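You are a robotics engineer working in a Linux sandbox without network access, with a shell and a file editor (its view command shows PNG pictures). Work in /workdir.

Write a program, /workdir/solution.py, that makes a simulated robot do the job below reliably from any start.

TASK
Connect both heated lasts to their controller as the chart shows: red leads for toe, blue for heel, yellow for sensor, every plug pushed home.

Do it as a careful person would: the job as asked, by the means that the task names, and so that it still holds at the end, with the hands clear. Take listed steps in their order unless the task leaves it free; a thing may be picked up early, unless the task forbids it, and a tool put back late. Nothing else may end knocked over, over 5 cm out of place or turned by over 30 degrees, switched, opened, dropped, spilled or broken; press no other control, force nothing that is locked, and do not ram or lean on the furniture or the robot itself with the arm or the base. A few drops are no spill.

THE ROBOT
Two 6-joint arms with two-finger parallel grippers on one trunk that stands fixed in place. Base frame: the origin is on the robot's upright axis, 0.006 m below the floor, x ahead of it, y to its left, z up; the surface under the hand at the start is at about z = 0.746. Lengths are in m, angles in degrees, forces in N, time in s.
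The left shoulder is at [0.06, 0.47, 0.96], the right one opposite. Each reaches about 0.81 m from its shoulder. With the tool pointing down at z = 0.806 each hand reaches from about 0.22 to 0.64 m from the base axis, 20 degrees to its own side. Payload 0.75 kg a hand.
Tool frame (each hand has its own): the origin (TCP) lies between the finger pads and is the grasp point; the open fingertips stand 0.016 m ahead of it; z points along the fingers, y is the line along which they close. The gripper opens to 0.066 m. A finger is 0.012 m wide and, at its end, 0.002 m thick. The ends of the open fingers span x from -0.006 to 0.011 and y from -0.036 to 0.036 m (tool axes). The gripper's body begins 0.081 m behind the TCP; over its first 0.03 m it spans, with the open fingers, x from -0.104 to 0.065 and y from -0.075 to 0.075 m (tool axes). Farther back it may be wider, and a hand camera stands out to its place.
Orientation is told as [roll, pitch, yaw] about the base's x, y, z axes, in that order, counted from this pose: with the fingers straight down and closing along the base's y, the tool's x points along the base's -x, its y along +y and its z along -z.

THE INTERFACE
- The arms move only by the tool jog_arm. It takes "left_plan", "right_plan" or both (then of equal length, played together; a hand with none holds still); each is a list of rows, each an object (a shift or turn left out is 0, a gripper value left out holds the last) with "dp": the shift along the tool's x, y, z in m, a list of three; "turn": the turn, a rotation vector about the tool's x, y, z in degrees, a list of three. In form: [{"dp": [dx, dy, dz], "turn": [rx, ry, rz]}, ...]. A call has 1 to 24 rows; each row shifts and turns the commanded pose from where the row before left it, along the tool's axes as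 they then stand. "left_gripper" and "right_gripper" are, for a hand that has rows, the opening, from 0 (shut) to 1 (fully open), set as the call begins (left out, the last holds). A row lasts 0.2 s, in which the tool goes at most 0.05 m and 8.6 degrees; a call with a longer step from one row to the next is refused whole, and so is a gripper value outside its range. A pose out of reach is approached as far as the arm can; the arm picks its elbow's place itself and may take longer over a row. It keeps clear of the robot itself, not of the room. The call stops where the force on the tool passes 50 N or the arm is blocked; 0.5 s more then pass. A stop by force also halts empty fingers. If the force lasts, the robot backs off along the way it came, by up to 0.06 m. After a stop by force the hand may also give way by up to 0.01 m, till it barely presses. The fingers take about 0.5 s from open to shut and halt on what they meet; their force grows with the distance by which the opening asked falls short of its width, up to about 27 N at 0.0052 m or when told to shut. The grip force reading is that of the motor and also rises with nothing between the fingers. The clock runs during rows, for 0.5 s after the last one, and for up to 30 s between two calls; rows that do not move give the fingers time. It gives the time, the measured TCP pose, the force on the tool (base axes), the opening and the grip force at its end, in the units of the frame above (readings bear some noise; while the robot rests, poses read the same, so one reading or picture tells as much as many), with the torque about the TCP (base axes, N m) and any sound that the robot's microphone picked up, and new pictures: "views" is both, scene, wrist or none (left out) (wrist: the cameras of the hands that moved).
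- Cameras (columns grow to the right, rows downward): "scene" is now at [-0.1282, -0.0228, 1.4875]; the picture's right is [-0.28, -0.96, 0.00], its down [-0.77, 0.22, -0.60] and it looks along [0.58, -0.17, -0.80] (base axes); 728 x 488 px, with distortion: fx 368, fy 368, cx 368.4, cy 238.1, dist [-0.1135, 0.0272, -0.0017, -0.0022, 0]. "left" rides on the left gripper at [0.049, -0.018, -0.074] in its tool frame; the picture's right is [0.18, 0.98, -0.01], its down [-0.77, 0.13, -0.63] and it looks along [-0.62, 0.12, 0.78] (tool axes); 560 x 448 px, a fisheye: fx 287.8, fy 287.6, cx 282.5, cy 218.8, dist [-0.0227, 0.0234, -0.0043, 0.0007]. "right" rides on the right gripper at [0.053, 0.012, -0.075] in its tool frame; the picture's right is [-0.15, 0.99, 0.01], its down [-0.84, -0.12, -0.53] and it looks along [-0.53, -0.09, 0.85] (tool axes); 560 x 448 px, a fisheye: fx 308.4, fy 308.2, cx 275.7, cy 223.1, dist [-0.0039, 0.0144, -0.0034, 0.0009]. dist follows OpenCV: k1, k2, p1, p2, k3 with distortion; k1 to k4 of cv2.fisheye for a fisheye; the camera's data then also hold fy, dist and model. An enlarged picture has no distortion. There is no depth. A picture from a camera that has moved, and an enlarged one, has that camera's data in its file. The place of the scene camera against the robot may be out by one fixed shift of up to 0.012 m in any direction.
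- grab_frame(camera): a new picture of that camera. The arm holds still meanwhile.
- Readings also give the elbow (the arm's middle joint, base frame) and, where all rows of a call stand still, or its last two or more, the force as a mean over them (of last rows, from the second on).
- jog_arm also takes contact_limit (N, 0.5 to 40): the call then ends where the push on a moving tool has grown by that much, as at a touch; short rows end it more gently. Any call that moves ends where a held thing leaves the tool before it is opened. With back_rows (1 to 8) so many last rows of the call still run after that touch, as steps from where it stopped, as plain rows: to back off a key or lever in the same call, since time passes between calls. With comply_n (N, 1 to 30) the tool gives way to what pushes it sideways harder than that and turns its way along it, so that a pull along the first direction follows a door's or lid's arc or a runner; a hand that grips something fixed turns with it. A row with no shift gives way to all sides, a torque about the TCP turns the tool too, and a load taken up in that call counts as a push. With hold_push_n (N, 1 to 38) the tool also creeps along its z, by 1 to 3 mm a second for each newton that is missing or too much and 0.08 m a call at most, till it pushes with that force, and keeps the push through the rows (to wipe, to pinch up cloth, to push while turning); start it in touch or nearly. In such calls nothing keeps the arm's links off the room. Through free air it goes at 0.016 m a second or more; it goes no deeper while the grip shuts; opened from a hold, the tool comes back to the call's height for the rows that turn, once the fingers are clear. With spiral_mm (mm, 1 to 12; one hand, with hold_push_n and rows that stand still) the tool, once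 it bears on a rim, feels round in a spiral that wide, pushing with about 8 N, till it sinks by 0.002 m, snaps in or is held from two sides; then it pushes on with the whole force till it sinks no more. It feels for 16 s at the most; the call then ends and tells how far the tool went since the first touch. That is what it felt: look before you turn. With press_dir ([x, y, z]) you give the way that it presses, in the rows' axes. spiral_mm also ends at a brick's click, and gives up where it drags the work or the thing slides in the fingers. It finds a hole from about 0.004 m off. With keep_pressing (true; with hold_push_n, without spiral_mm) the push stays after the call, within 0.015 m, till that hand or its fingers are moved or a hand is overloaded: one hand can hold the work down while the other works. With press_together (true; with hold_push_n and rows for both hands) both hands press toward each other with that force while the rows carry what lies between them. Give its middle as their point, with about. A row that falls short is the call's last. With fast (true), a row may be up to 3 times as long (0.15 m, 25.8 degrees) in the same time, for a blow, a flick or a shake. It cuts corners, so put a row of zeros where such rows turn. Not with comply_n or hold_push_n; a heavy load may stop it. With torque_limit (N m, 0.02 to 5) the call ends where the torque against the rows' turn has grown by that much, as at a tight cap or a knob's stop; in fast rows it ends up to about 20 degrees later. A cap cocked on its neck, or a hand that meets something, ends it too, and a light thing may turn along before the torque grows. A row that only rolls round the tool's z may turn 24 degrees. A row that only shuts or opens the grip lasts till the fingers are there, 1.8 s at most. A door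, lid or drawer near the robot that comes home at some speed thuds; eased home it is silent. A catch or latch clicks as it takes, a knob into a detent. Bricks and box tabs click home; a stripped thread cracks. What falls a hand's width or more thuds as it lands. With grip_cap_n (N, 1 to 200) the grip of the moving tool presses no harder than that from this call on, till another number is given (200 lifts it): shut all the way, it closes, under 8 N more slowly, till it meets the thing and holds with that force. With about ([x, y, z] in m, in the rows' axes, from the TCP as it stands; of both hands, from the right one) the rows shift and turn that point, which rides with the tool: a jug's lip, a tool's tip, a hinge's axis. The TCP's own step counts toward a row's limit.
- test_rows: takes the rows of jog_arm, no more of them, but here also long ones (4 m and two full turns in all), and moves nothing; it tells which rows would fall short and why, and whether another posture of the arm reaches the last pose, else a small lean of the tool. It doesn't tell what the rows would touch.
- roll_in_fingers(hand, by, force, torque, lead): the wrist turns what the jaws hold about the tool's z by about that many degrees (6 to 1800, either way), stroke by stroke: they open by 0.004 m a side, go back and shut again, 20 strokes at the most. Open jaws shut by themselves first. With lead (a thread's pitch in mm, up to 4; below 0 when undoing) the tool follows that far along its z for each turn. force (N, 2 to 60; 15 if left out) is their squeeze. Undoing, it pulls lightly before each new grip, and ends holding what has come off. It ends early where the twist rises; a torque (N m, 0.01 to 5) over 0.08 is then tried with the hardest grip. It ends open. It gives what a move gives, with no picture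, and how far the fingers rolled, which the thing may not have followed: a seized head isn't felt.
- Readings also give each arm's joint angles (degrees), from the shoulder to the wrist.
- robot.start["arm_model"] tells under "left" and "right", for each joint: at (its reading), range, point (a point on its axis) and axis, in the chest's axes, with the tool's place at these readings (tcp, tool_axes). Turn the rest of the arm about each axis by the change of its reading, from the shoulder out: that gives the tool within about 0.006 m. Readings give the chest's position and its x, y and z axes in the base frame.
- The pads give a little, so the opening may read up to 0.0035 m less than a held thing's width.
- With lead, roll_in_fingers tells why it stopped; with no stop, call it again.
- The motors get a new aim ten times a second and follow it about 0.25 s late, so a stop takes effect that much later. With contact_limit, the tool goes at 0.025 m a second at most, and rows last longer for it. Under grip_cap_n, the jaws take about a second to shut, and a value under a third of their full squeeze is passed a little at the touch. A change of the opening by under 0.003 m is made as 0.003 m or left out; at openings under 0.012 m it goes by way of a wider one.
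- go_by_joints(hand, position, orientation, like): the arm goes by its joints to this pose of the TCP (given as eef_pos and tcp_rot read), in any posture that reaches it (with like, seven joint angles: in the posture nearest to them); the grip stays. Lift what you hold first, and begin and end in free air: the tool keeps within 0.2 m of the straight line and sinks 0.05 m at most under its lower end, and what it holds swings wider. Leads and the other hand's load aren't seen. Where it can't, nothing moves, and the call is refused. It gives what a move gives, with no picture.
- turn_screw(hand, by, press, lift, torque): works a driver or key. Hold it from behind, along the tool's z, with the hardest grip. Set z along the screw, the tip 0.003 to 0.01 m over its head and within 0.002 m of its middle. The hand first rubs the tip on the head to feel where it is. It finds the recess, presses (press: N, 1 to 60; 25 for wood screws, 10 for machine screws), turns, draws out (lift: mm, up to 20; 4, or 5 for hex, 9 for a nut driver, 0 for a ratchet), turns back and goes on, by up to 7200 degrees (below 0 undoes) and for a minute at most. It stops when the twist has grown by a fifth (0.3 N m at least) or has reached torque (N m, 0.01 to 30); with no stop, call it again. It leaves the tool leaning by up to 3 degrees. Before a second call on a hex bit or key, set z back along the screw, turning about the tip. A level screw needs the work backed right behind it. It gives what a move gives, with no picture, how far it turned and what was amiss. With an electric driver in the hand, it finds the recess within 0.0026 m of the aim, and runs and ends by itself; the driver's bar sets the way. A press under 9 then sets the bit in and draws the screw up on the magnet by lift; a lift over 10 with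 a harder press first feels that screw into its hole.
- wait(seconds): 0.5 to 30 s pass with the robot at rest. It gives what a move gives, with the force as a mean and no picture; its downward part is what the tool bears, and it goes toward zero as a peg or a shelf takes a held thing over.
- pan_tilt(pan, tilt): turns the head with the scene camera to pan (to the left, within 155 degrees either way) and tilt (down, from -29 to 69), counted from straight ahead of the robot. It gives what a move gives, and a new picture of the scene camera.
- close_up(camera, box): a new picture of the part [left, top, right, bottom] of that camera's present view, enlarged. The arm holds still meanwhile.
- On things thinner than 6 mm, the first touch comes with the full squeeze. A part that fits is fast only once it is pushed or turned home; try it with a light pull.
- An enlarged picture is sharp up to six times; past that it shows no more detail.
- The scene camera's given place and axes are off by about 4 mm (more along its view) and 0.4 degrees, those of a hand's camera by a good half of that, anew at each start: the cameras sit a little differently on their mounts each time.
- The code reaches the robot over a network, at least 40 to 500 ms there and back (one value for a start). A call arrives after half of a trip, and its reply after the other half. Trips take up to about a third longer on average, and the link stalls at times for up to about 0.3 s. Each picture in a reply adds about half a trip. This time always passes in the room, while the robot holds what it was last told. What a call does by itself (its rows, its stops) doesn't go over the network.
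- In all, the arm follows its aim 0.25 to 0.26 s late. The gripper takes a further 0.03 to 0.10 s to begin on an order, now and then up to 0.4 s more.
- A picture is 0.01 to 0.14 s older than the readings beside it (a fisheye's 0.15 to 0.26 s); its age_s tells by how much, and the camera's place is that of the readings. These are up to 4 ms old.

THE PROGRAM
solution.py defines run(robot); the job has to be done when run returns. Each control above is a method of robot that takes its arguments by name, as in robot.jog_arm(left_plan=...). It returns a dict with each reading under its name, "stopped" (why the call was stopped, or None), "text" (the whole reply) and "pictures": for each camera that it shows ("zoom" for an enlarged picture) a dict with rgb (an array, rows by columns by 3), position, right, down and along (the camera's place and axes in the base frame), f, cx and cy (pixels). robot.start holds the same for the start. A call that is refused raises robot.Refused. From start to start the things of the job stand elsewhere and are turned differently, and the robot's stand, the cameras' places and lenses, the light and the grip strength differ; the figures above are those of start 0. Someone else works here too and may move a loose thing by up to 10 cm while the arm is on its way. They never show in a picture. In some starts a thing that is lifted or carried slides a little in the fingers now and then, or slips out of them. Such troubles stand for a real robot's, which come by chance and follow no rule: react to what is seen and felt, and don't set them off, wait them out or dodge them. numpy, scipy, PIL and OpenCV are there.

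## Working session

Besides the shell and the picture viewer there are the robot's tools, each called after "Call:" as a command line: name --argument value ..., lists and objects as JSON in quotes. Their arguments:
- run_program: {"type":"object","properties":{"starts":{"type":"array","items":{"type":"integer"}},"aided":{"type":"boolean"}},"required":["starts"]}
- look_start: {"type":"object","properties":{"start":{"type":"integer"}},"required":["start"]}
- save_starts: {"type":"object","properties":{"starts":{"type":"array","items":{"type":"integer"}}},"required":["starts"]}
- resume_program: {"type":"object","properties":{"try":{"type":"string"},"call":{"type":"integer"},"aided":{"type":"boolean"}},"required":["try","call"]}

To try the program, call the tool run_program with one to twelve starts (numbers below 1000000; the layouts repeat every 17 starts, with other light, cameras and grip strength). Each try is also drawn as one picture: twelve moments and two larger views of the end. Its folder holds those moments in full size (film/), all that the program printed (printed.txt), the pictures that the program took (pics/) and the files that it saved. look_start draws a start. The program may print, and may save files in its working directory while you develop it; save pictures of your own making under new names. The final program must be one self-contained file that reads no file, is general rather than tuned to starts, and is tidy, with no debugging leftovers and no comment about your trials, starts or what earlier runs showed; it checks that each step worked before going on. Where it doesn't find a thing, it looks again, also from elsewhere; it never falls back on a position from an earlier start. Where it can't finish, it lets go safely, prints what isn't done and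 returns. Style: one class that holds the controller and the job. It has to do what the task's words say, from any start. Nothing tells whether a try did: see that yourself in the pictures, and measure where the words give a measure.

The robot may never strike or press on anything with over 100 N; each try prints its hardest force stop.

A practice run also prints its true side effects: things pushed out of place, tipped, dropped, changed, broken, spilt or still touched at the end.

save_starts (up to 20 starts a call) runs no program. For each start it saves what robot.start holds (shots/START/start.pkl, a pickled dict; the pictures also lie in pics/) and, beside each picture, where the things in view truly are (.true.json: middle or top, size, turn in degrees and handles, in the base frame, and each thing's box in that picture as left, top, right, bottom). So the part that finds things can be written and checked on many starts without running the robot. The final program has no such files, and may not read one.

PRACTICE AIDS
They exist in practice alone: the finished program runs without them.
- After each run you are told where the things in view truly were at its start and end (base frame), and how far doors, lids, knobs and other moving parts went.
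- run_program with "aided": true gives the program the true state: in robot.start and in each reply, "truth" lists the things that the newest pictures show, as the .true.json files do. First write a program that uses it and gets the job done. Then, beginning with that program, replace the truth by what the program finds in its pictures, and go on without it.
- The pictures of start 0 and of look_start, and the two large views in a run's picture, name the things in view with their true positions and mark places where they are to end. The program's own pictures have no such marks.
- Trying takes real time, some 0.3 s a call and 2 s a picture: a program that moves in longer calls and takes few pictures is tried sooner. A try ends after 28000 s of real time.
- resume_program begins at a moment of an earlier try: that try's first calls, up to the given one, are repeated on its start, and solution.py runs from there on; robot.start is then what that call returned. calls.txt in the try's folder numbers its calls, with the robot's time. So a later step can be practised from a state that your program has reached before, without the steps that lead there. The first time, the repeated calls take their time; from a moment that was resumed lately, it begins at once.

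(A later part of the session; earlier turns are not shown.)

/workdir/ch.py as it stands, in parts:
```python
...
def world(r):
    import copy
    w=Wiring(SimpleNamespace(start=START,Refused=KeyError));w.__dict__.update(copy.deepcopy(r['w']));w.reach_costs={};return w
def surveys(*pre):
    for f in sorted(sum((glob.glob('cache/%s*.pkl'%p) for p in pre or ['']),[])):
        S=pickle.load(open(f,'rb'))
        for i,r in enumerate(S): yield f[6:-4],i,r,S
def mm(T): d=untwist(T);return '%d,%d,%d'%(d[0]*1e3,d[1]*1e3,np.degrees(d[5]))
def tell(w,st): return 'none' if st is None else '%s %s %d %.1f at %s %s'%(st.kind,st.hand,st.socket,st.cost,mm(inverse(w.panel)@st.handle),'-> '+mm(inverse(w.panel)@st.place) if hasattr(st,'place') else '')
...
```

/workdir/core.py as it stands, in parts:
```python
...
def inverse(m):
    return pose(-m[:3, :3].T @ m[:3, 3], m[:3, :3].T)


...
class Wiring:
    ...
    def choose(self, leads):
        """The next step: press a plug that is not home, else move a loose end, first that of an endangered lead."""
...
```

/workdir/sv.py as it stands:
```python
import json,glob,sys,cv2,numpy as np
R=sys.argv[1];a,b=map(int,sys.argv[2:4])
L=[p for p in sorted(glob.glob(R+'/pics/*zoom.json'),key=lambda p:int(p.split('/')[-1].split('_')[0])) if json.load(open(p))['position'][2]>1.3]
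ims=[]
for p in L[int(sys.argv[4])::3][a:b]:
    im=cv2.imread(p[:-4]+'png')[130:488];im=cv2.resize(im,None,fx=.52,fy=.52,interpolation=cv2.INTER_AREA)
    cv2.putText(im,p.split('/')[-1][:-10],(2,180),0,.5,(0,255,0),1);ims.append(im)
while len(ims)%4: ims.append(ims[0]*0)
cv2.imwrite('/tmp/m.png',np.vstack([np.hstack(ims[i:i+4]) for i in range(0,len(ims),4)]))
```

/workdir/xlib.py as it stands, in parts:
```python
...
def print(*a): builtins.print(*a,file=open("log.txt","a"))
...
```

View /workdir/runs/069_start392/film.png

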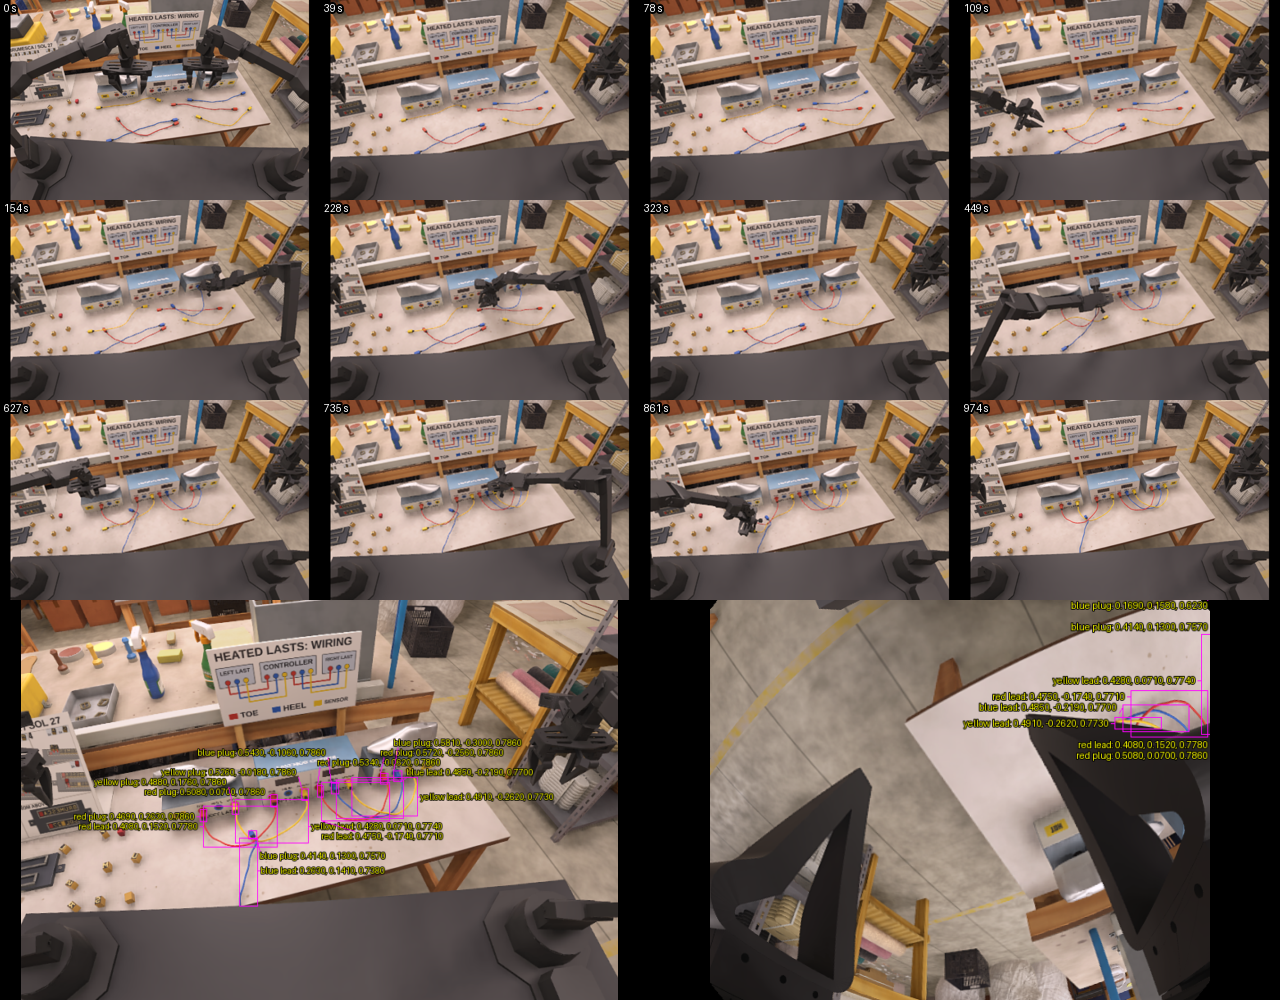

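```bash
cd /workdir && python mkcache.py 069_start392 069_start393 && cat > /tmp/r.py <<'E'
from ch import *
import sys
ims=[]
for name,i,r,S in surveys(sys.argv[1]):
    w=world(r)
    st=w.plan(r['leads']) if hasattr(w,'plan') else None
    print(i,r['call'],sorted(r['w']['home']),[(l.colour,[ (e.socket if e.socket is not None else mm(inverse(w.panel)@e.plug)) for e in l.ends]) for l in r['leads'] if None in [e.socket for e in l.ends]],tell(w,st))
E
PYTHONPATH=. python /tmp/r.py 069_start392; python sv.py runs/069_start392 0 40 0
```

```text
Traceback (most recent call last):
  File "/tmp/r.py", line 1, in <module>
    from ch import *
  File "/workdir/ch.py", line 1, in <module>
    from hs import *
  File "/workdir/hs.py", line 1, in <module>
    from core import *
  File "/workdir/core.py", line 17, in <module>
    import cv2
ModuleNotFoundError: No module named 'cv2'
```

View /tmp/m.png

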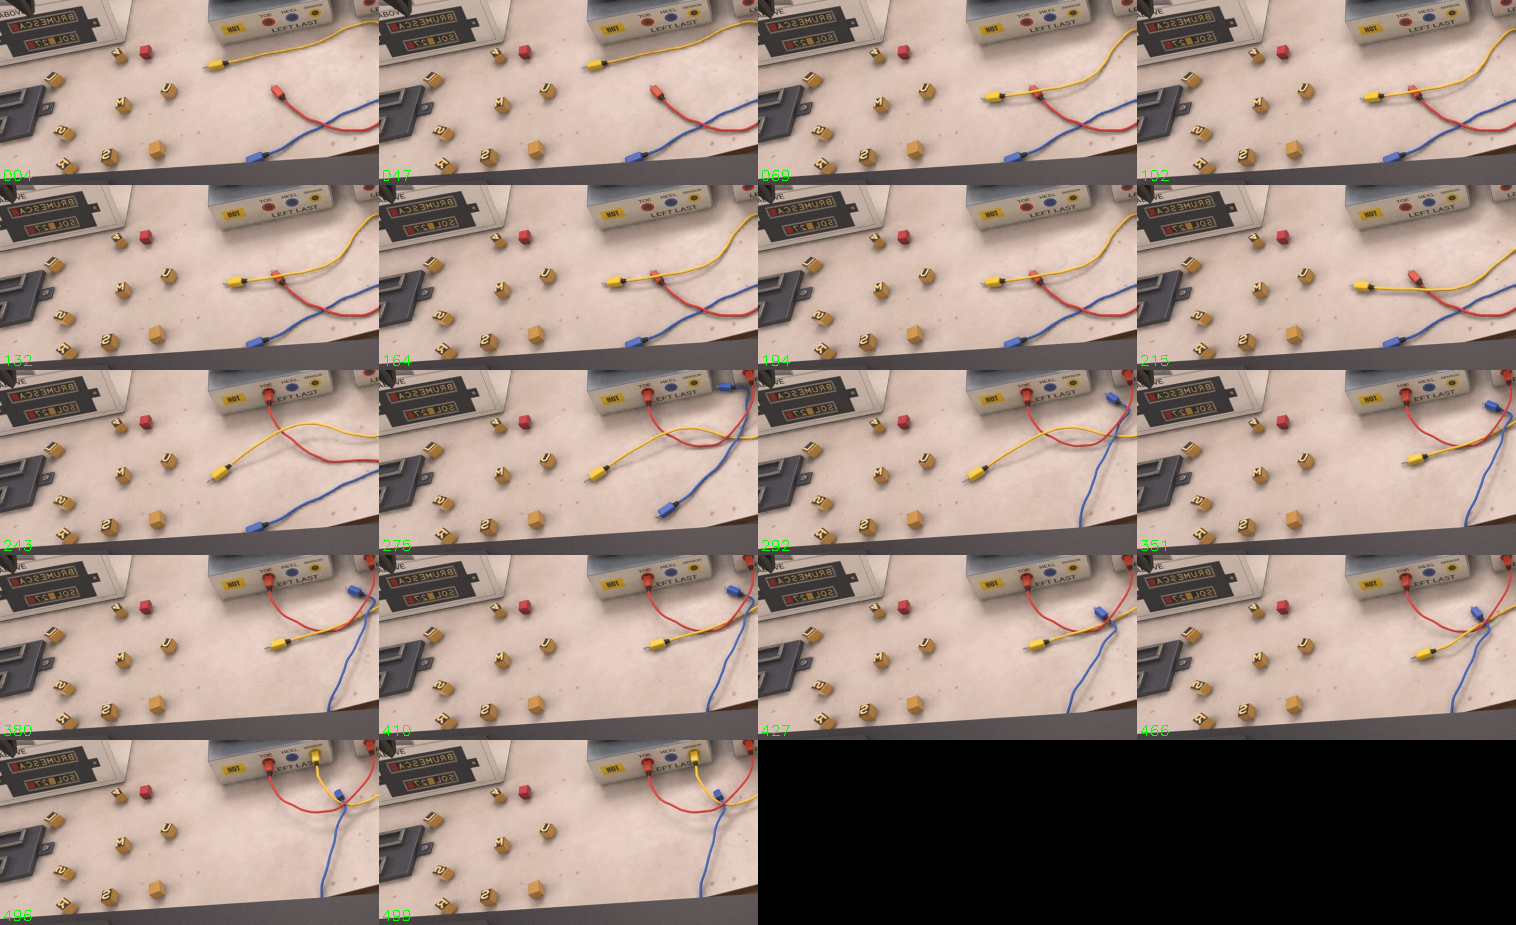

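```bash
cd /workdir && sed -n 1,60p solution.py; grep -n "^def \|^class \|    def " solution.py
```

```text
"""Connects two heated lasts to their controller with six colour-coded leads.

The head camera finds the row of sockets and follows each cable from plug to plug. Each hand first
learns on the sockets how its readings are off. Then, one plug at a time and with a new look before
each step, a hand homes in on the plug, measures how it sits in the fingers, guides its pin to the
socket by sight and pushes until it is heard to snap in. A plug that lies awkwardly is first laid
down elsewhere, drawn out by its cable, or lifted clear by the lead's other plug.

Poses are 4 x 4 matrices; lengths are in metres.
"""
import collections
import contextlib
import functools
import itertools
from types import SimpleNamespace

import cv2
import numpy as np
from scipy import ndimage
from scipy.spatial.distance import cdist
from scipy.spatial.transform import Rotation

# The sockets are numbered from left to right: four groups, each with toe, heel and sensor.
COLOURS = ("red", "blue", "yellow")
GROUPS = ("left last", "controller's left side", "controller's right side", "right last")

# Nominal sizes of the equipment; those of sockets and plugs are multiplied by one measured scale.
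PITCH = 0.046
SOCKET_HEIGHT = 0.040
RING_OUTER, RING_INNER = 0.0125, 0.00725
UNIT_SPACING = 0.29
BODY = np.array([0.0135, 0.007, 0.007])
BODY_ROUND = 0.0025
BOOT_LENGTH, BOOT_WIDE, BOOT_NARROW = 0.009, 0.0046, 0.00325
PIN = {"red": 0.0093, "blue": 0.0093, "yellow": 0.0135}
CABLE, CABLE_RADIUS = 0.305, 0.0023
TRACE_STEP = 0.004

# The arms and hands.
HANDS = ("left", "right")
UPPER_ARM = np.array([0.05955, 0, 0.3])
FOREARM, HAND, FINGERTIP, FULL_OPENING, PAD_GIVE = 0.3, 0.1998, 0.016, 0.066, 0.0006
FINGER_EDGE = ((0.011, 0.0007, 0.01), (-0.003, 0.0028, -0.037))
FINGER_POINTS = 36
PALM = np.array([[[-0.034, -0.075, -0.11], [0.034, 0.075, -0.086]], [[0.03, -0.028, -0.09], [0.066, 0.028, -0.066]]])
FINGERS_DOWN = np.diag([-1.0, 1, -1])
MOST_LEAN = np.radians(69.5)

# How the joints trail their aims: N m a radian, sag a metre of lever, friction, and the waist's limit.
STIFFNESS = np.array([75, 220, 200, 60, 37, 10.4])
SAG = np.radians([0, 2.3, 1.4, 3.5, 4, 0])
STICTION = np.radians([0.25, 0.76, 0.45, 0, 0, 0])
MOST_LAG = np.radians(6.9)

# How far off the shoulder's place, the joints' zeros, their sag and the camera's mount may be.
ERROR_WIDTHS = np.r_[[0.01] * 3, np.radians([1.5, 1.5, 1.5, 3, 3, 3, 1, 1.5, 1.5, 4, 4, 1]), [0.002] * 3, [0.004] * 3]

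# How the hands work.
PARKED = {"left": (0.3, 0.5, 1.06), "right": (0.3, -0.5, 1.06)}
OPENING, SHUT = 0.026, 0.001
78:def unit(v):
83:def turn(axis, angle):
92:def pose(position=(0, 0, 0), axes=None):
100:def inverse(m):
104:def apply(m, points):
108:def twist(x):
113:def untwist(m):
117:def heading(v):
121:def levelled(m):
126:def robust_fit(residuals, x, sigma, cut, rounds=4):
140:def camera_pose(pic):
145:def lens(pic):
150:def project(pic, points):
165:def rays(pic, pixels):
172:def on_plane(camera, sights, axis, level=0.0):
178:def sample(image, pixels, outside=0.0):
182:def layers(pic):
199:def mask(pic, shapes, margin):
207:def falling_edges(profiles, least):
220:def circle(count):
228:def socket_row(scale):
236:def seek_rings(pic, camera, row, scale, reach, hidden=None):
260:def fit_rings(pic, camera, row, scale, pivot, sigma, widths=(0.004, 0.003, 0.002), hidden=None):
288:        def residuals(x):
299:def ring_marks(pic):
319:def match_rings(pic, camera, row):
328:    def pairs(camera, limit):
335:        def moved(x):
348:def fit_panel(eye, colours, sights, height):
350:    def meet(level):
353:    def sockets(x):
356:    def pairs(x, limit):
384:def plug_outlines(pic, plug, scale):
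402:def spread(points, pixels, count):
412:def depth_inside(outline, pixels):
416:def fit_plug(pic, colour, plug, scale, sigma, hidden=None):
445:        def residuals(x):
454:def seek_plug(pic, colour, plug, scale, reach, sizes=(0.93, 1.0, 1.08)):
485:def standoff(pic, colour, plug, scale):
497:def top_view(pics, cameras, level, low, high):
518:def cable_map(view, colour):
525:def find_plugs(view, colour, level, scale, allowed):
541:    def mean(image, along, across):
561:def cable_start(plug, scale):
566:def trace_cable(view, support, start, way):
586:def cable_course(steps, end=None):
588:    def costs(n):
604:def partner(socket):
609:def wound_heading(plug, course, socket):
615:def pair_ends(view, colour, ends):
644:def lift_course(course, ends, eye, bench):
655:def seek_cable(pic, colour, camera, handle, eye):
673:def lead_points(lead, taken):
683:def penned(course, socket, leads):
698:def other_things(view, leads, bench, panel):
716:def forward(shoulder, q):
729:def backward(shoulder, tool):
743:def true_tool(shoulder, q, errors):
748:def row_count(start, end):
754:def spare_reach(shoulder, wrists):
764:def hand_points(opening):
766:    def block(xs, ys, zs):
779:def near_finger(pic, mount, opening):
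786:def grip_pose(lean, roll, above, scale):
797:def way_up(tool):
802:def way_out(tool):
807:def squared(plug):
814:def box_clearance(points, boxes):
820:def ease(t):
830:def arcs(shoulder, start, goal):
848:class Wiring:
851:    def __init__(self, robot):
872:    def note(self, reply):
879:    def read_pose(self, hand):
883:    def read_joints(self, hand):
886:    def holds_plug(self, hand):
889:    def true_shoulder(self, hand):
892:    def tool(self, hand):
897:    def mount(self, hand):
900:    def camera(self, hand):
903:    def joints_for(self, hand, tool):
911:    def send(self, hand, path, opening=None):
931:    def aim(self, hand, q, way):
936:    def follow(self, hand, poses, pace=1.0, opening=None, learn=True):
958:    def move(self, hand, tool, learn=True):
961:    def grip(self, hand, opening):
964:    def relax(self, hand):
968:    def pinch(self, hand):
975:    def push(self, hand, force, point, axes):
985:    def clearance(self, points):
991:    def travel(self, hand, goal, opening=None, anchor=None, margin=0.025):
996:        def lack(room, wanted):
1000:        def cost(arc):
1010:    def park(self, hand):
1021:    def picture(self, camera):
1024:    def close_up(self, camera, points):
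1032:    def look_at(self, hand, point, wide=0.3):
1037:    def turn_head(self, pan, tilt):
1041:    def bench_pictures(self):
1048:    def find_panel(self):
1063:    def calibrate(self, hand):
1070:        def residuals(errors):
1100:    def socket_pose(self, socket):
1104:    def loose_plugs(self, view, colour):
1106:        def in_front(places):
1112:    def hand_view(self, hand, place, reach):
1116:    def check_sockets(self, pics):
1137:    def survey(self, thorough):
1151:    def search(self, plugs, hints):
1168:    def join_ends(self, view, plugs):
1190:    def posture_cost(self, hand, tool, opening=OPENING, give=0.0):
1206:    def best_roll(self, hand, socket, held, give=0.0):
1218:    def crowding(tool, things):
1229:    def grasp_cost(self, hand, tool, things):
1238:    def repeats(self, kind, handle):
1243:    def tries(self, kind, socket, hands=HANDS):
1246:    def plan_direct(self, plug, course, socket, things, ways=((0, 0.0015), (-10, 0.0005), (10, 0.0005), (0, 0.0055))):
1267:    def any_grasps(self, handle, things, rolls, heights):
1281:    def astray(self, point, socket):
1286:    def overboard(self, course, shift, socket):
1292:    def free_spots(self, near, things):
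1301:    def plan_transfer(self, handle, grasps, places, best):
1311:    def plan_shift(self, plug, course, socket, things):
1324:    def plan_drag(self, plug, course, holds, socket, things):
1349:    def plan_regrip(self, socket):
1361:    def trailing_ways(self, step, socket, things):
1372:    def plan_lift(self, socket, things):
1387:    def sockets_for(self, lead, leads):
1389:        def left_of(item):
1401:    def waiting_ends(self, leads):
1425:    def endangers(self, step, lead):
1431:    def choose(self, leads):
1441:    def cheapest(self, options, leads):
1466:    def sight_plug(self, step, plug, reach):
1483:    def sight_held(self, step):
1510:    def sight_socket(self, step, mouth, near):
1521:    def close_on(self, hand, plug):
1531:    def take_plug(self, step):
1535:        def over(height):
1543:        def aside():
1546:        def look(reach):
1568:    def take_cable(self, step):
1584:    def anchor(self, socket):
1588:    def put_down(self, step, place):
1596:    def let_go(self, hand):
1603:    def plug_in(self, step):
1618:        def before(gap):
1621:        def offset():
1624:        def futile():
1628:        def lookout():
1653:    def regrip(self, step):
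1657:        def behind(length):
1672:    def press_in(self, step):
1681:    def lift_lead(self, step):
1700:    def push_home(self, step, axes, futile):
1725:    def recover(self, step):
1738:    def shed(self, hand):
1749:    def withdraw(self, hand, from_cable=False):
1762:    def carry_out(self, step):
1780:    def prepare(self):
1787:    def connect(self):
1799:    def work(self):
1813:def run(robot):
```

```bash
cd /workdir && cat > r392.py <<'E'
from ch import *
import sys
for name,i,r,S in surveys(sys.argv[1]):
    w=world(r)
    st=w.choose(r['leads'])
    print(i,r['call'],r['files'][0][-12:-9],sorted(r['w']['home']),[(l.colour,[ (e.socket if e.socket is not None else (mm(inverse(w.panel)@e.plug) if e.plug is not None else None)) for e in l.ends]) for l in r['leads'] if None in [e.socket for e in l.ends]],tell(w,st))
E
python r392.py 069_start392
```

```text
0 35 047 [] [('red', ['-171,-333,-95', '-91,2,87']), ('red', ['-140,308,30', '-210,11,-68']), ('blue', ['-71,-95,76', '-65,-437,-71']), ('blue', ['-258,352,90', '-189,12,-85']), ('yellow', ['-179,-421,-57', '-190,-110,51']), ('yellow', ['-51,416,88', '-46,79,-122'])] shift left 2 4.2 at -51,416,88 -> -90,296,79
1 52 069 [] [('red', ['-91,2,87', '-171,-333,-95']), ('red', ['-210,11,-68', '-146,307,34']), ('blue', ['-65,-437,-71', '-71,-95,76']), ('blue', ['-189,12,-85', '-258,352,90']), ('yellow', ['-179,-421,-57', '-190,-110,51']), ('yellow', ['-131,382,78', '-47,72,-89'])] direct right 10 1.3 at -65,-437,-71 
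2 79 102 [10] [('red', ['-171,-333,-95', '-91,2,86']), ('red', ['-210,11,-68', '-146,307,33']), ('blue', ['-81,-78,21', 10]), ('blue', ['-189,12,-85', '-258,352,90']), ('yellow', ['-179,-421,-57', '-190,-110,51']), ('yellow', ['-47,72,-89', '-131,382,78'])] direct right 7 0.4 at -81,-78,21 
3 105 132 [7, 10] [('red', ['-90,2,83', '-171,-333,-95']), ('red', ['-210,11,-68', '-146,308,35']), ('blue', ['-258,352,90', '-189,12,-85']), ('yellow', ['-179,-421,-57', '-190,-110,51']), ('yellow', ['-47,72,-89', '-131,382,78'])] direct right 9 0.9 at -171,-333,-95 
4 133 164 [6, 7, 10] [('red', [6, '-180,-273,-90']), ('red', ['-210,11,-68', '-146,308,35']), ('blue', ['-189,12,-85', '-258,352,90']), ('yellow', ['-179,-421,-57', '-190,-110,51']), ('yellow', ['-47,72,-89', '-131,382,78'])] direct right 9 0.9 at -180,-273,-90 
5 160 194 [6, 7, 9, 10] [('red', ['-210,11,-67', '-145,307,35']), ('blue', ['-258,352,90', '-189,12,-85']), ('yellow', ['-179,-421,-57', '-190,-110,51']), ('yellow', ['-47,72,-89', '-131,382,78'])] shift left 5 4.3 at -47,72,-89 -> -125,72,-85
6 179 215 [6, 7, 9, 10] [('red', ['-140,308,30', '-210,11,-68']), ('blue', ['-189,12,-85', '-258,352,90']), ('yellow', ['-179,-421,-57', '-190,-110,51']), ('yellow', ['-135,399,66', '-126,72,-88'])] direct left 2 0.4 at -135,399,66 
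7 205 243 [0, 6, 7, 9, 10] [('red', [0, '-202,61,-98']), ('blue', ['-258,352,92', '-189,12,-87']), ('yellow', ['-179,-421,-57', '-190,-110,51']), ('yellow', ['-139,406,128', '-120,85,-69'])] direct left 3 1.9 at -202,61,-98 
8 234 275 [0, 3, 6, 7, 9, 10] [('blue', ['-4,163,78', '-241,297,112']), ('yellow', ['-179,-421,-57', '-190,-110,51']), ('yellow', ['-119,82,-66', '-139,409,119'])] drag left 4 6.7 at -171,195,-41 -> -200,235,-20
9 250 292 [0, 3, 6, 7, 9, 10] [('blue', ['-30,151,34', '-333,255,168']), ('yellow', ['-179,-421,-57', '-190,-110,51']), ('yellow', ['-139,410,118', '-119,81,-69'])] direct left 5 1.6 at -119,81,-69 
10 305 351 [0, 3, 5, 6, 7, 9, 10] [('blue', ['-50,154,47', '-346,258,159']), ('yellow', ['-179,-421,-57', '-190,-110,51']), ('yellow', [5, '-136,306,95'])] direct right 11 1.0 at -179,-421,-57 
11 333 380 [0, 3, 5, 6, 7, 9, 10, 11] [('blue', ['-50,154,47', '-347,260,158']), ('yellow', [11, '-197,-99,79']), ('yellow', ['-136,306,95', 5])] direct right 8 0.2 at -197,-99,79 
12 361 410 [0, 3, 5, 6, 7, 8, 9, 10, 11] [('blue', ['-50,154,48', '-349,254,164']), ('yellow', [5, '-136,306,95'])] direct left 2 1.0 at -136,306,95 
13 377 427 [0, 3, 5, 6, 7, 8, 9, 10, 11] [('blue', ['-96,183,28', '-392,311,157']), ('yellow', [5, '-138,305,96'])] direct left 2 1.1 at -138,305,96 
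14 414 466 [0, 3, 5, 6, 7, 8, 9, 10, 11] [('blue', ['-94,189,24', '-410,283,168']), ('yellow', [5, '-160,293,94'])] direct left 2 1.2 at -160,293,94 
15 443 496 [0, 2, 3, 5, 6, 7, 8, 9, 10, 11] [] none
16 446 499 [0, 2, 3, 5, 6, 7, 8, 9, 10, 11] [] none
```

```bash
cd /workdir && sed -n 60,76p solution.py; sed -n 495,713p solution.py
```

```text
OPENING, SHUT = 0.026, 0.001
MOST_SKEW = np.radians(12)
MOST_ATTEMPTS, MOST_PRESSES, MOST_LIFTS = 18, 7, 3

# What the hands keep clear of: the robot's own deck (base frame) and the equipment (panel frame).
DECK = np.array([[[-1, -1, 0], [0.182, 1, 0.835]]])
UNITS = np.array([[[0, -0.158, -1], [0.13, 0.158, 0.085]],
                  [[0, -0.425, -1], [0.11, 0.425, 0.057]],
                  [[0.01, 0.17, -1], [0.1, 0.425, 0.15]],
                  [[0.01, -0.425, -1], [0.1, -0.17, 0.15]],
                  [[0.13, -0.23, -1], [0.4, 1, 0.4]]])
PLUGGED = np.array([[-0.042, -0.006, -0.006], [0, 0.006, 0.006]])
BENCH_FRONT, BENCH_SIDE = -0.28, 0.47
DECK_SHADOW = 0.24


# ---------------------------------------------------------------- geometry
# ---------------------------------------------------------------- leads on the bench

def top_view(pics, cameras, level, low, high):
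    """Joins pictures taken from one place into a view from above of the plane z = level, 1 mm a pixel."""
    eye = cameras[0][:3, 3]
    view = {"position": eye, "right": [0, -1, 0], "down": [-1, 0, 0], "along": [0, 0, -1],
            "f": (eye[2] - level) * 1000, "cx": (high[1] - eye[1]) * 1000, "cy": (high[0] - eye[0]) * 1000}
    rows, columns = (int((high[k] - low[k]) * 250) for k in (0, 1))
    v, u = np.mgrid[:rows, :columns] * 0.004 + 0.0015
    points = np.stack([high[0] - v, high[1] - u, np.full(u.shape, level)], -1)
    joined, total = {name: 0 for name in COLOURS + ("light",)}, 0
    for pic, camera in zip(pics, cameras):
        pixels = project(pic, apply(inverse(camera), points)).astype(np.float32)
        pixels = cv2.resize(np.clip(pixels, -5000, 5000), None, fx=4, fy=4)
        size = np.float32(pic["rgb"].shape[1::-1]) - 1
        weight = np.clip(np.minimum(pixels, size - pixels).min(-1), 0, 60) ** 2
        total = total + weight
        for name in joined:
            joined[name] = joined[name] + weight * cv2.remap(layers(pic)[name], pixels, None, cv2.INTER_LINEAR)
    view["layers"] = {name: layer / np.maximum(total, 1e-6) for name, layer in joined.items()}
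    return view


def cable_map(view, colour):
    """How much each pixel of a top view looks like a cable of that colour, from 0 to 1."""
    tint = np.maximum(layers(view)[colour], 0)
    ridge = tint - cv2.GaussianBlur(tint, (0, 0), 4)
    return np.clip(ridge / 0.15, 0, 1) * np.clip((tint - 0.15) / 0.3, 0, 1)


def find_plugs(view, colour, level, scale, allowed):
    """Plugs that lie on the bench in a top view, as poses, the likeliest first."""
    camera = camera_pose(view)
    tint = np.clip((layers(view)[colour] - 0.15) / 0.25, 0, 1)
    light = layers(view)["light"]
    dark = np.clip(1.5 - 2 * light / (cv2.morphologyEx(light, cv2.MORPH_CLOSE, np.ones((15, 15))) + 0.02), 0, 1)
    dark = cv2.GaussianBlur(dark * (1 - 0.7 * tint), (0, 0), 1)
    cable = cv2.dilate(cable_map(view, colour), np.ones((3, 3)))
    spots = np.argwhere(cv2.blur(tint, (10, 10))[::2, ::2] > 0.65)[:, ::-1] * 2
    if not len(spots):
        return []
    places = on_plane(camera, rays(view, spots), 2, level)
    keep = allowed(places)
    spots, places = spots[keep], places[keep]
    yaws = np.radians(np.arange(0, 360, 6))

    def mean(image, along, across):
        offsets = np.add.outer(along, 1j * np.array(across)).ravel() * scale * np.exp(1j * yaws)[:, None]
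        u = np.clip(spots[:, 0, None, None] - np.round(offsets.imag).astype(int), 0, image.shape[1] - 1)
        v = np.clip(spots[:, 1, None, None] - np.round(offsets.real).astype(int), 0, image.shape[0] - 1)
        return image[v, u].mean(2)

    body = mean(tint, [-11, -4, 4, 11], [-5, 0, 5]) - 0.5 * mean(tint, [-22, 22], [-9, 9])
    score = (np.maximum(body, 0) ** 2 * (0.2 + mean(dark, [-21, -19, -17], [-1.5, 1.5]))
             * (0.2 + mean(cable, np.arange(-43, -26, 4), [0])))
    found = []
    while len(score) and score.max() > 0.45:
        k, n = np.unravel_index(np.argmax(score), score.shape)
        weight = np.maximum(score - 0.88 * score[k, n], 0) * (np.cos(yaws - yaws[n]) > 0.9)
        weight[np.linalg.norm(places - places[k], axis=1) > 0.008] = 0
        yaw = np.angle(weight.sum(0) @ np.exp(1j * yaws))
        found.append(pose(np.average(places, 0, weight.sum(1)), turn(2, yaw)))
        score[np.all(np.abs(apply(inverse(found[-1]), places)) < [0.022, 0.011, 1], axis=1)] = 0
    return found


def cable_start(plug, scale):
    """Where the cable leaves a plug and the way it heads there, as complex numbers x + iy."""
    return complex(*apply(plug, [-(BODY[0] + BOOT_LENGTH) * scale, 0, 0])[:2]), -complex(*unit(plug[:2, 0]))


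def trace_cable(view, support, start, way):
    """Beam search along a cable; each step holds its places, headings, costs and parents."""
    origin = complex(view["position"][0] + view["cy"] / 1000, view["position"][1] + view["cx"] / 1000)
    bends = np.radians([0, -5, 5, -11, 11, -20, 20, -40, 40])
    places = start + 1j * way * np.arange(-4, 5) * 0.001
    steps = [(places, np.full(9, way), np.arange(-4, 5) ** 2 * 0.1, None)]
    for _ in range(int(1.2 * CABLE / TRACE_STEP)):
        places, ways, costs, _ = steps[-1]
        ways = (ways[:, None] * np.exp(1j * bends)).ravel()
        places = np.repeat(places, len(bends)) + TRACE_STEP * ways
        pixels = (origin - places) * 1000
        costs = (costs[:, None] + np.minimum(5 * bends ** 2, 1.6)).ravel()
        costs += 1 - sample(support, np.c_[pixels.imag, pixels.real], 0.4)
        cells = (np.round(pixels.real / 2) * 2000 + np.round(pixels.imag / 2)) * 100 + np.round(np.angle(ways) * 7)
        order = np.argsort(costs)
        best = order[np.sort(np.unique(cells[order], return_index=True)[1])[:700]]
        steps.append((places[best], ways[best], costs[best], best // len(bends)))
    return steps


def cable_course(steps, end=None):
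    """The cheapest traced course, to a given cable end if there is one, and its cost per step."""
    def costs(n):
        places, ways, cost, _ = steps[n]
        if end is None:
            return cost
        return cost + np.abs(places - end[0]) / 0.002 + 3 * np.abs(ways + end[1]) ** 2

    whole = int(CABLE / TRACE_STEP)
    last = whole if end is None else min(range(int(0.8 * whole), len(steps)), key=lambda n: costs(n).min())
    k = np.argmin(costs(last))
    cost, course = costs(last)[k] / last, []
    for places, _, _, parents in steps[last:0:-1]:
        course.append(places[k])
        k = parents[k]
    return np.array(course[::-1]), cost


def partner(socket):
    """The socket that the chart joins to this one."""
    return socket + 3 if socket % 6 < 3 else socket - 3


def wound_heading(plug, course, socket):
    """A plug's heading, counted on along its cable from the way that this will leave the other socket."""
    start = 0.75 * np.pi * np.sign(partner(socket) - socket)
    return np.unwrap([start, *heading(np.diff(course[::-4], axis=0)), heading(plug[:3, 0])])[-1]


def pair_ends(view, colour, ends):
    """Groups cable ends of one colour into leads, each with its cable's course in the top view."""
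    covered = np.maximum.reduce([layers(view)[other] for other in COLOURS]) > 0.3
    covered[int(view["cy"] + (view["position"][0] - DECK_SHADOW) * 1000):] = True
    support = np.maximum(cable_map(view, colour), 0.45 * covered)
    traces = [trace_cable(view, support, *end.start) for end in ends]
    links = []
    for i, j in itertools.permutations(range(len(ends)), 2):
        course, cost = cable_course(traces[i], ends[j].start)
        if None not in (ends[i].socket, ends[j].socket):
            cost = -1 if ends[i].socket == partner(ends[j].socket) else 1
        links.append((cost, i, j, course))
    pairs, singles, free = [], {}, set(range(len(ends)))
    for i, end in enumerate(ends):
        course, cost = cable_course(traces[i])
        if cost < 0.6 or end.socket is not None:
            singles[i] = ([end], course)
    for cost, i, j, course in sorted(links, key=lambda link: link[0]):
        too_many = len(pairs) + len(free & set(singles)) > 2 and {i, j} <= set(singles)
        if cost < (0.9 if too_many else 0.55) and {i, j} <= free:
            free -= {i, j}
            pairs.append(([ends[i], ends[j]], course))
    for i in sorted(free & set(singles)):
        shared = [np.mean(np.abs(singles[i][1][:, None] - course).min(1) < 0.004) for _, course in pairs]
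        if max(shared, default=0) < 0.6 or ends[i].socket is not None:
            pairs.append(singles[i])
    return pairs


def lift_course(course, ends, eye, bench):
    """Points on top of a cable, from its course in the top view; it rises toward a filled socket."""
    along = np.arange(len(course)) * TRACE_STEP
    rise = np.zeros(len(course))
    for end, distance in zip(ends, (along, along[::-1])):
        if end.socket is not None:
            rise = np.maximum(rise, (SOCKET_HEIGHT - 0.002) * ease(1 - distance / 0.14))
    points = np.c_[course.real, course.imag, np.full(len(course), bench + BODY[2])]
    return points + (eye - points) * ((rise - 0.0025) / (eye[2] - bench))[:, None]


def seek_cable(pic, colour, camera, handle, eye):
    """The shift from where a cable seemed, from the eye, to lie on the bench to where a close picture shows it.

    Its place and its width in the picture tell how high it stands along that line of sight.
    """
    sight = eye - handle[:3, 3]
    rise, aside = np.mgrid[0:0.05:0.002, -0.012:0.0121:0.0005].reshape(2, -1)
    shifts = np.outer(rise, sight / sight[2]) + np.outer(aside, handle[:3, 1])
    piece = apply(handle, [[x, 0, CABLE_RADIUS - BODY[2]] for x in (-0.002, 0, 0.002)])
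    points = apply(inverse(camera), piece + shifts[:, None])
    across = CABLE_RADIUS * unit(np.cross(points, handle[:3, 0] @ camera[:3, :3]))
    tint = np.clip(layers(pic)[colour] / 0.2 - 0.5, 0, 1)
    inside, beside = (np.mean([sample(tint, project(pic, points + k * across)) for k in ks], (0, 2))
                      for ks in ((-0.8, 0, 0.8), (-1.3, 1.3)))
    best = np.argmax(inside - beside / 2 - 25 * np.abs(aside) - 2 * rise)
    return shifts[best] if inside[best] - beside[best] / 2 > 0.55 else None


def lead_points(lead, taken):
    """Points on top of a lead, each with the cost of touching it, but for the end that is to be taken."""
    course = lead.course
    if any(end is taken for end in lead.ends):
        course = course[25:] if taken is lead.ends[0] else course[:-25]
    top = np.array([[x, y, 1] for x in (-1, -0.5, 0, 0.5, 1) for y in (-1, 1)] + [[-1.5, 0, 0.5], [1.7, 0, 0.4]]) * BODY
    plugs = [apply(end.plug, top) for end in lead.ends if end is not taken and end.seen]
    return np.concatenate([np.insert(course, 3, 1.5, 1)] + [np.insert(points, 3, 3, 1) for points in plugs])


def penned(course, socket, leads):
    """Which points of a lead, counted from its loose end, have slid into the loop of a finished one.

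    Lifting them from there to a socket outside that loop would hook the two cables together.
    """
    inside = np.zeros(len(course), bool)
    for lead in leads:
        first, last = lead.ends
        if None not in (first.socket, last.socket) and (socket < first.socket) == (socket < last.socket):
            loop = np.r_[[first.plug[:2, 3]], lead.course[:, :2], [last.plug[:2, 3]]]
            depth = depth_inside(np.float32(loop), course[:, :2])
            inside |= (depth > 0) & (np.minimum.accumulate(depth[::-1])[::-1] < -0.01)
    return inside


def other_things(view, leads, bench, panel):
    """Points on the coloured things that belong to no lead, each with the cost of touching it."""
    tint = np.maximum.reduce([layers(view)[colour] for colour in COLOURS]).astype(np.float32)
    blobs = cv2.morphologyEx(tint, cv2.MORPH_TOPHAT, np.ones((41, 41))) > 0.25
    blobs = cv2.morphologyEx(blobs.astype(np.uint8), cv2.MORPH_OPEN, np.ones((9, 9)))
    spots = np.argwhere(blobs[::4, ::4])[:, ::-1] * 4
    if not len(spots):
        return np.zeros((0, 4))
    points = on_plane(camera_pose(view), rays(view, spots), 2, bench + 0.012)
    local = apply(inverse(panel), points)
    points = points[(local[:, 0] > BENCH_FRONT) & ((local[:, 0] < -0.015) | (local[:, 1] > 0.45))]
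    for end in (end for lead in leads for end in lead.ends if end.seen):
        points = points[np.any(np.abs(apply(inverse(end.plug), points)) > [0.023, 0.019, 1], axis=1)]
    return np.insert(np.r_[points, points + [0, 0, 0.014]], 3, 4.5, 1)
```

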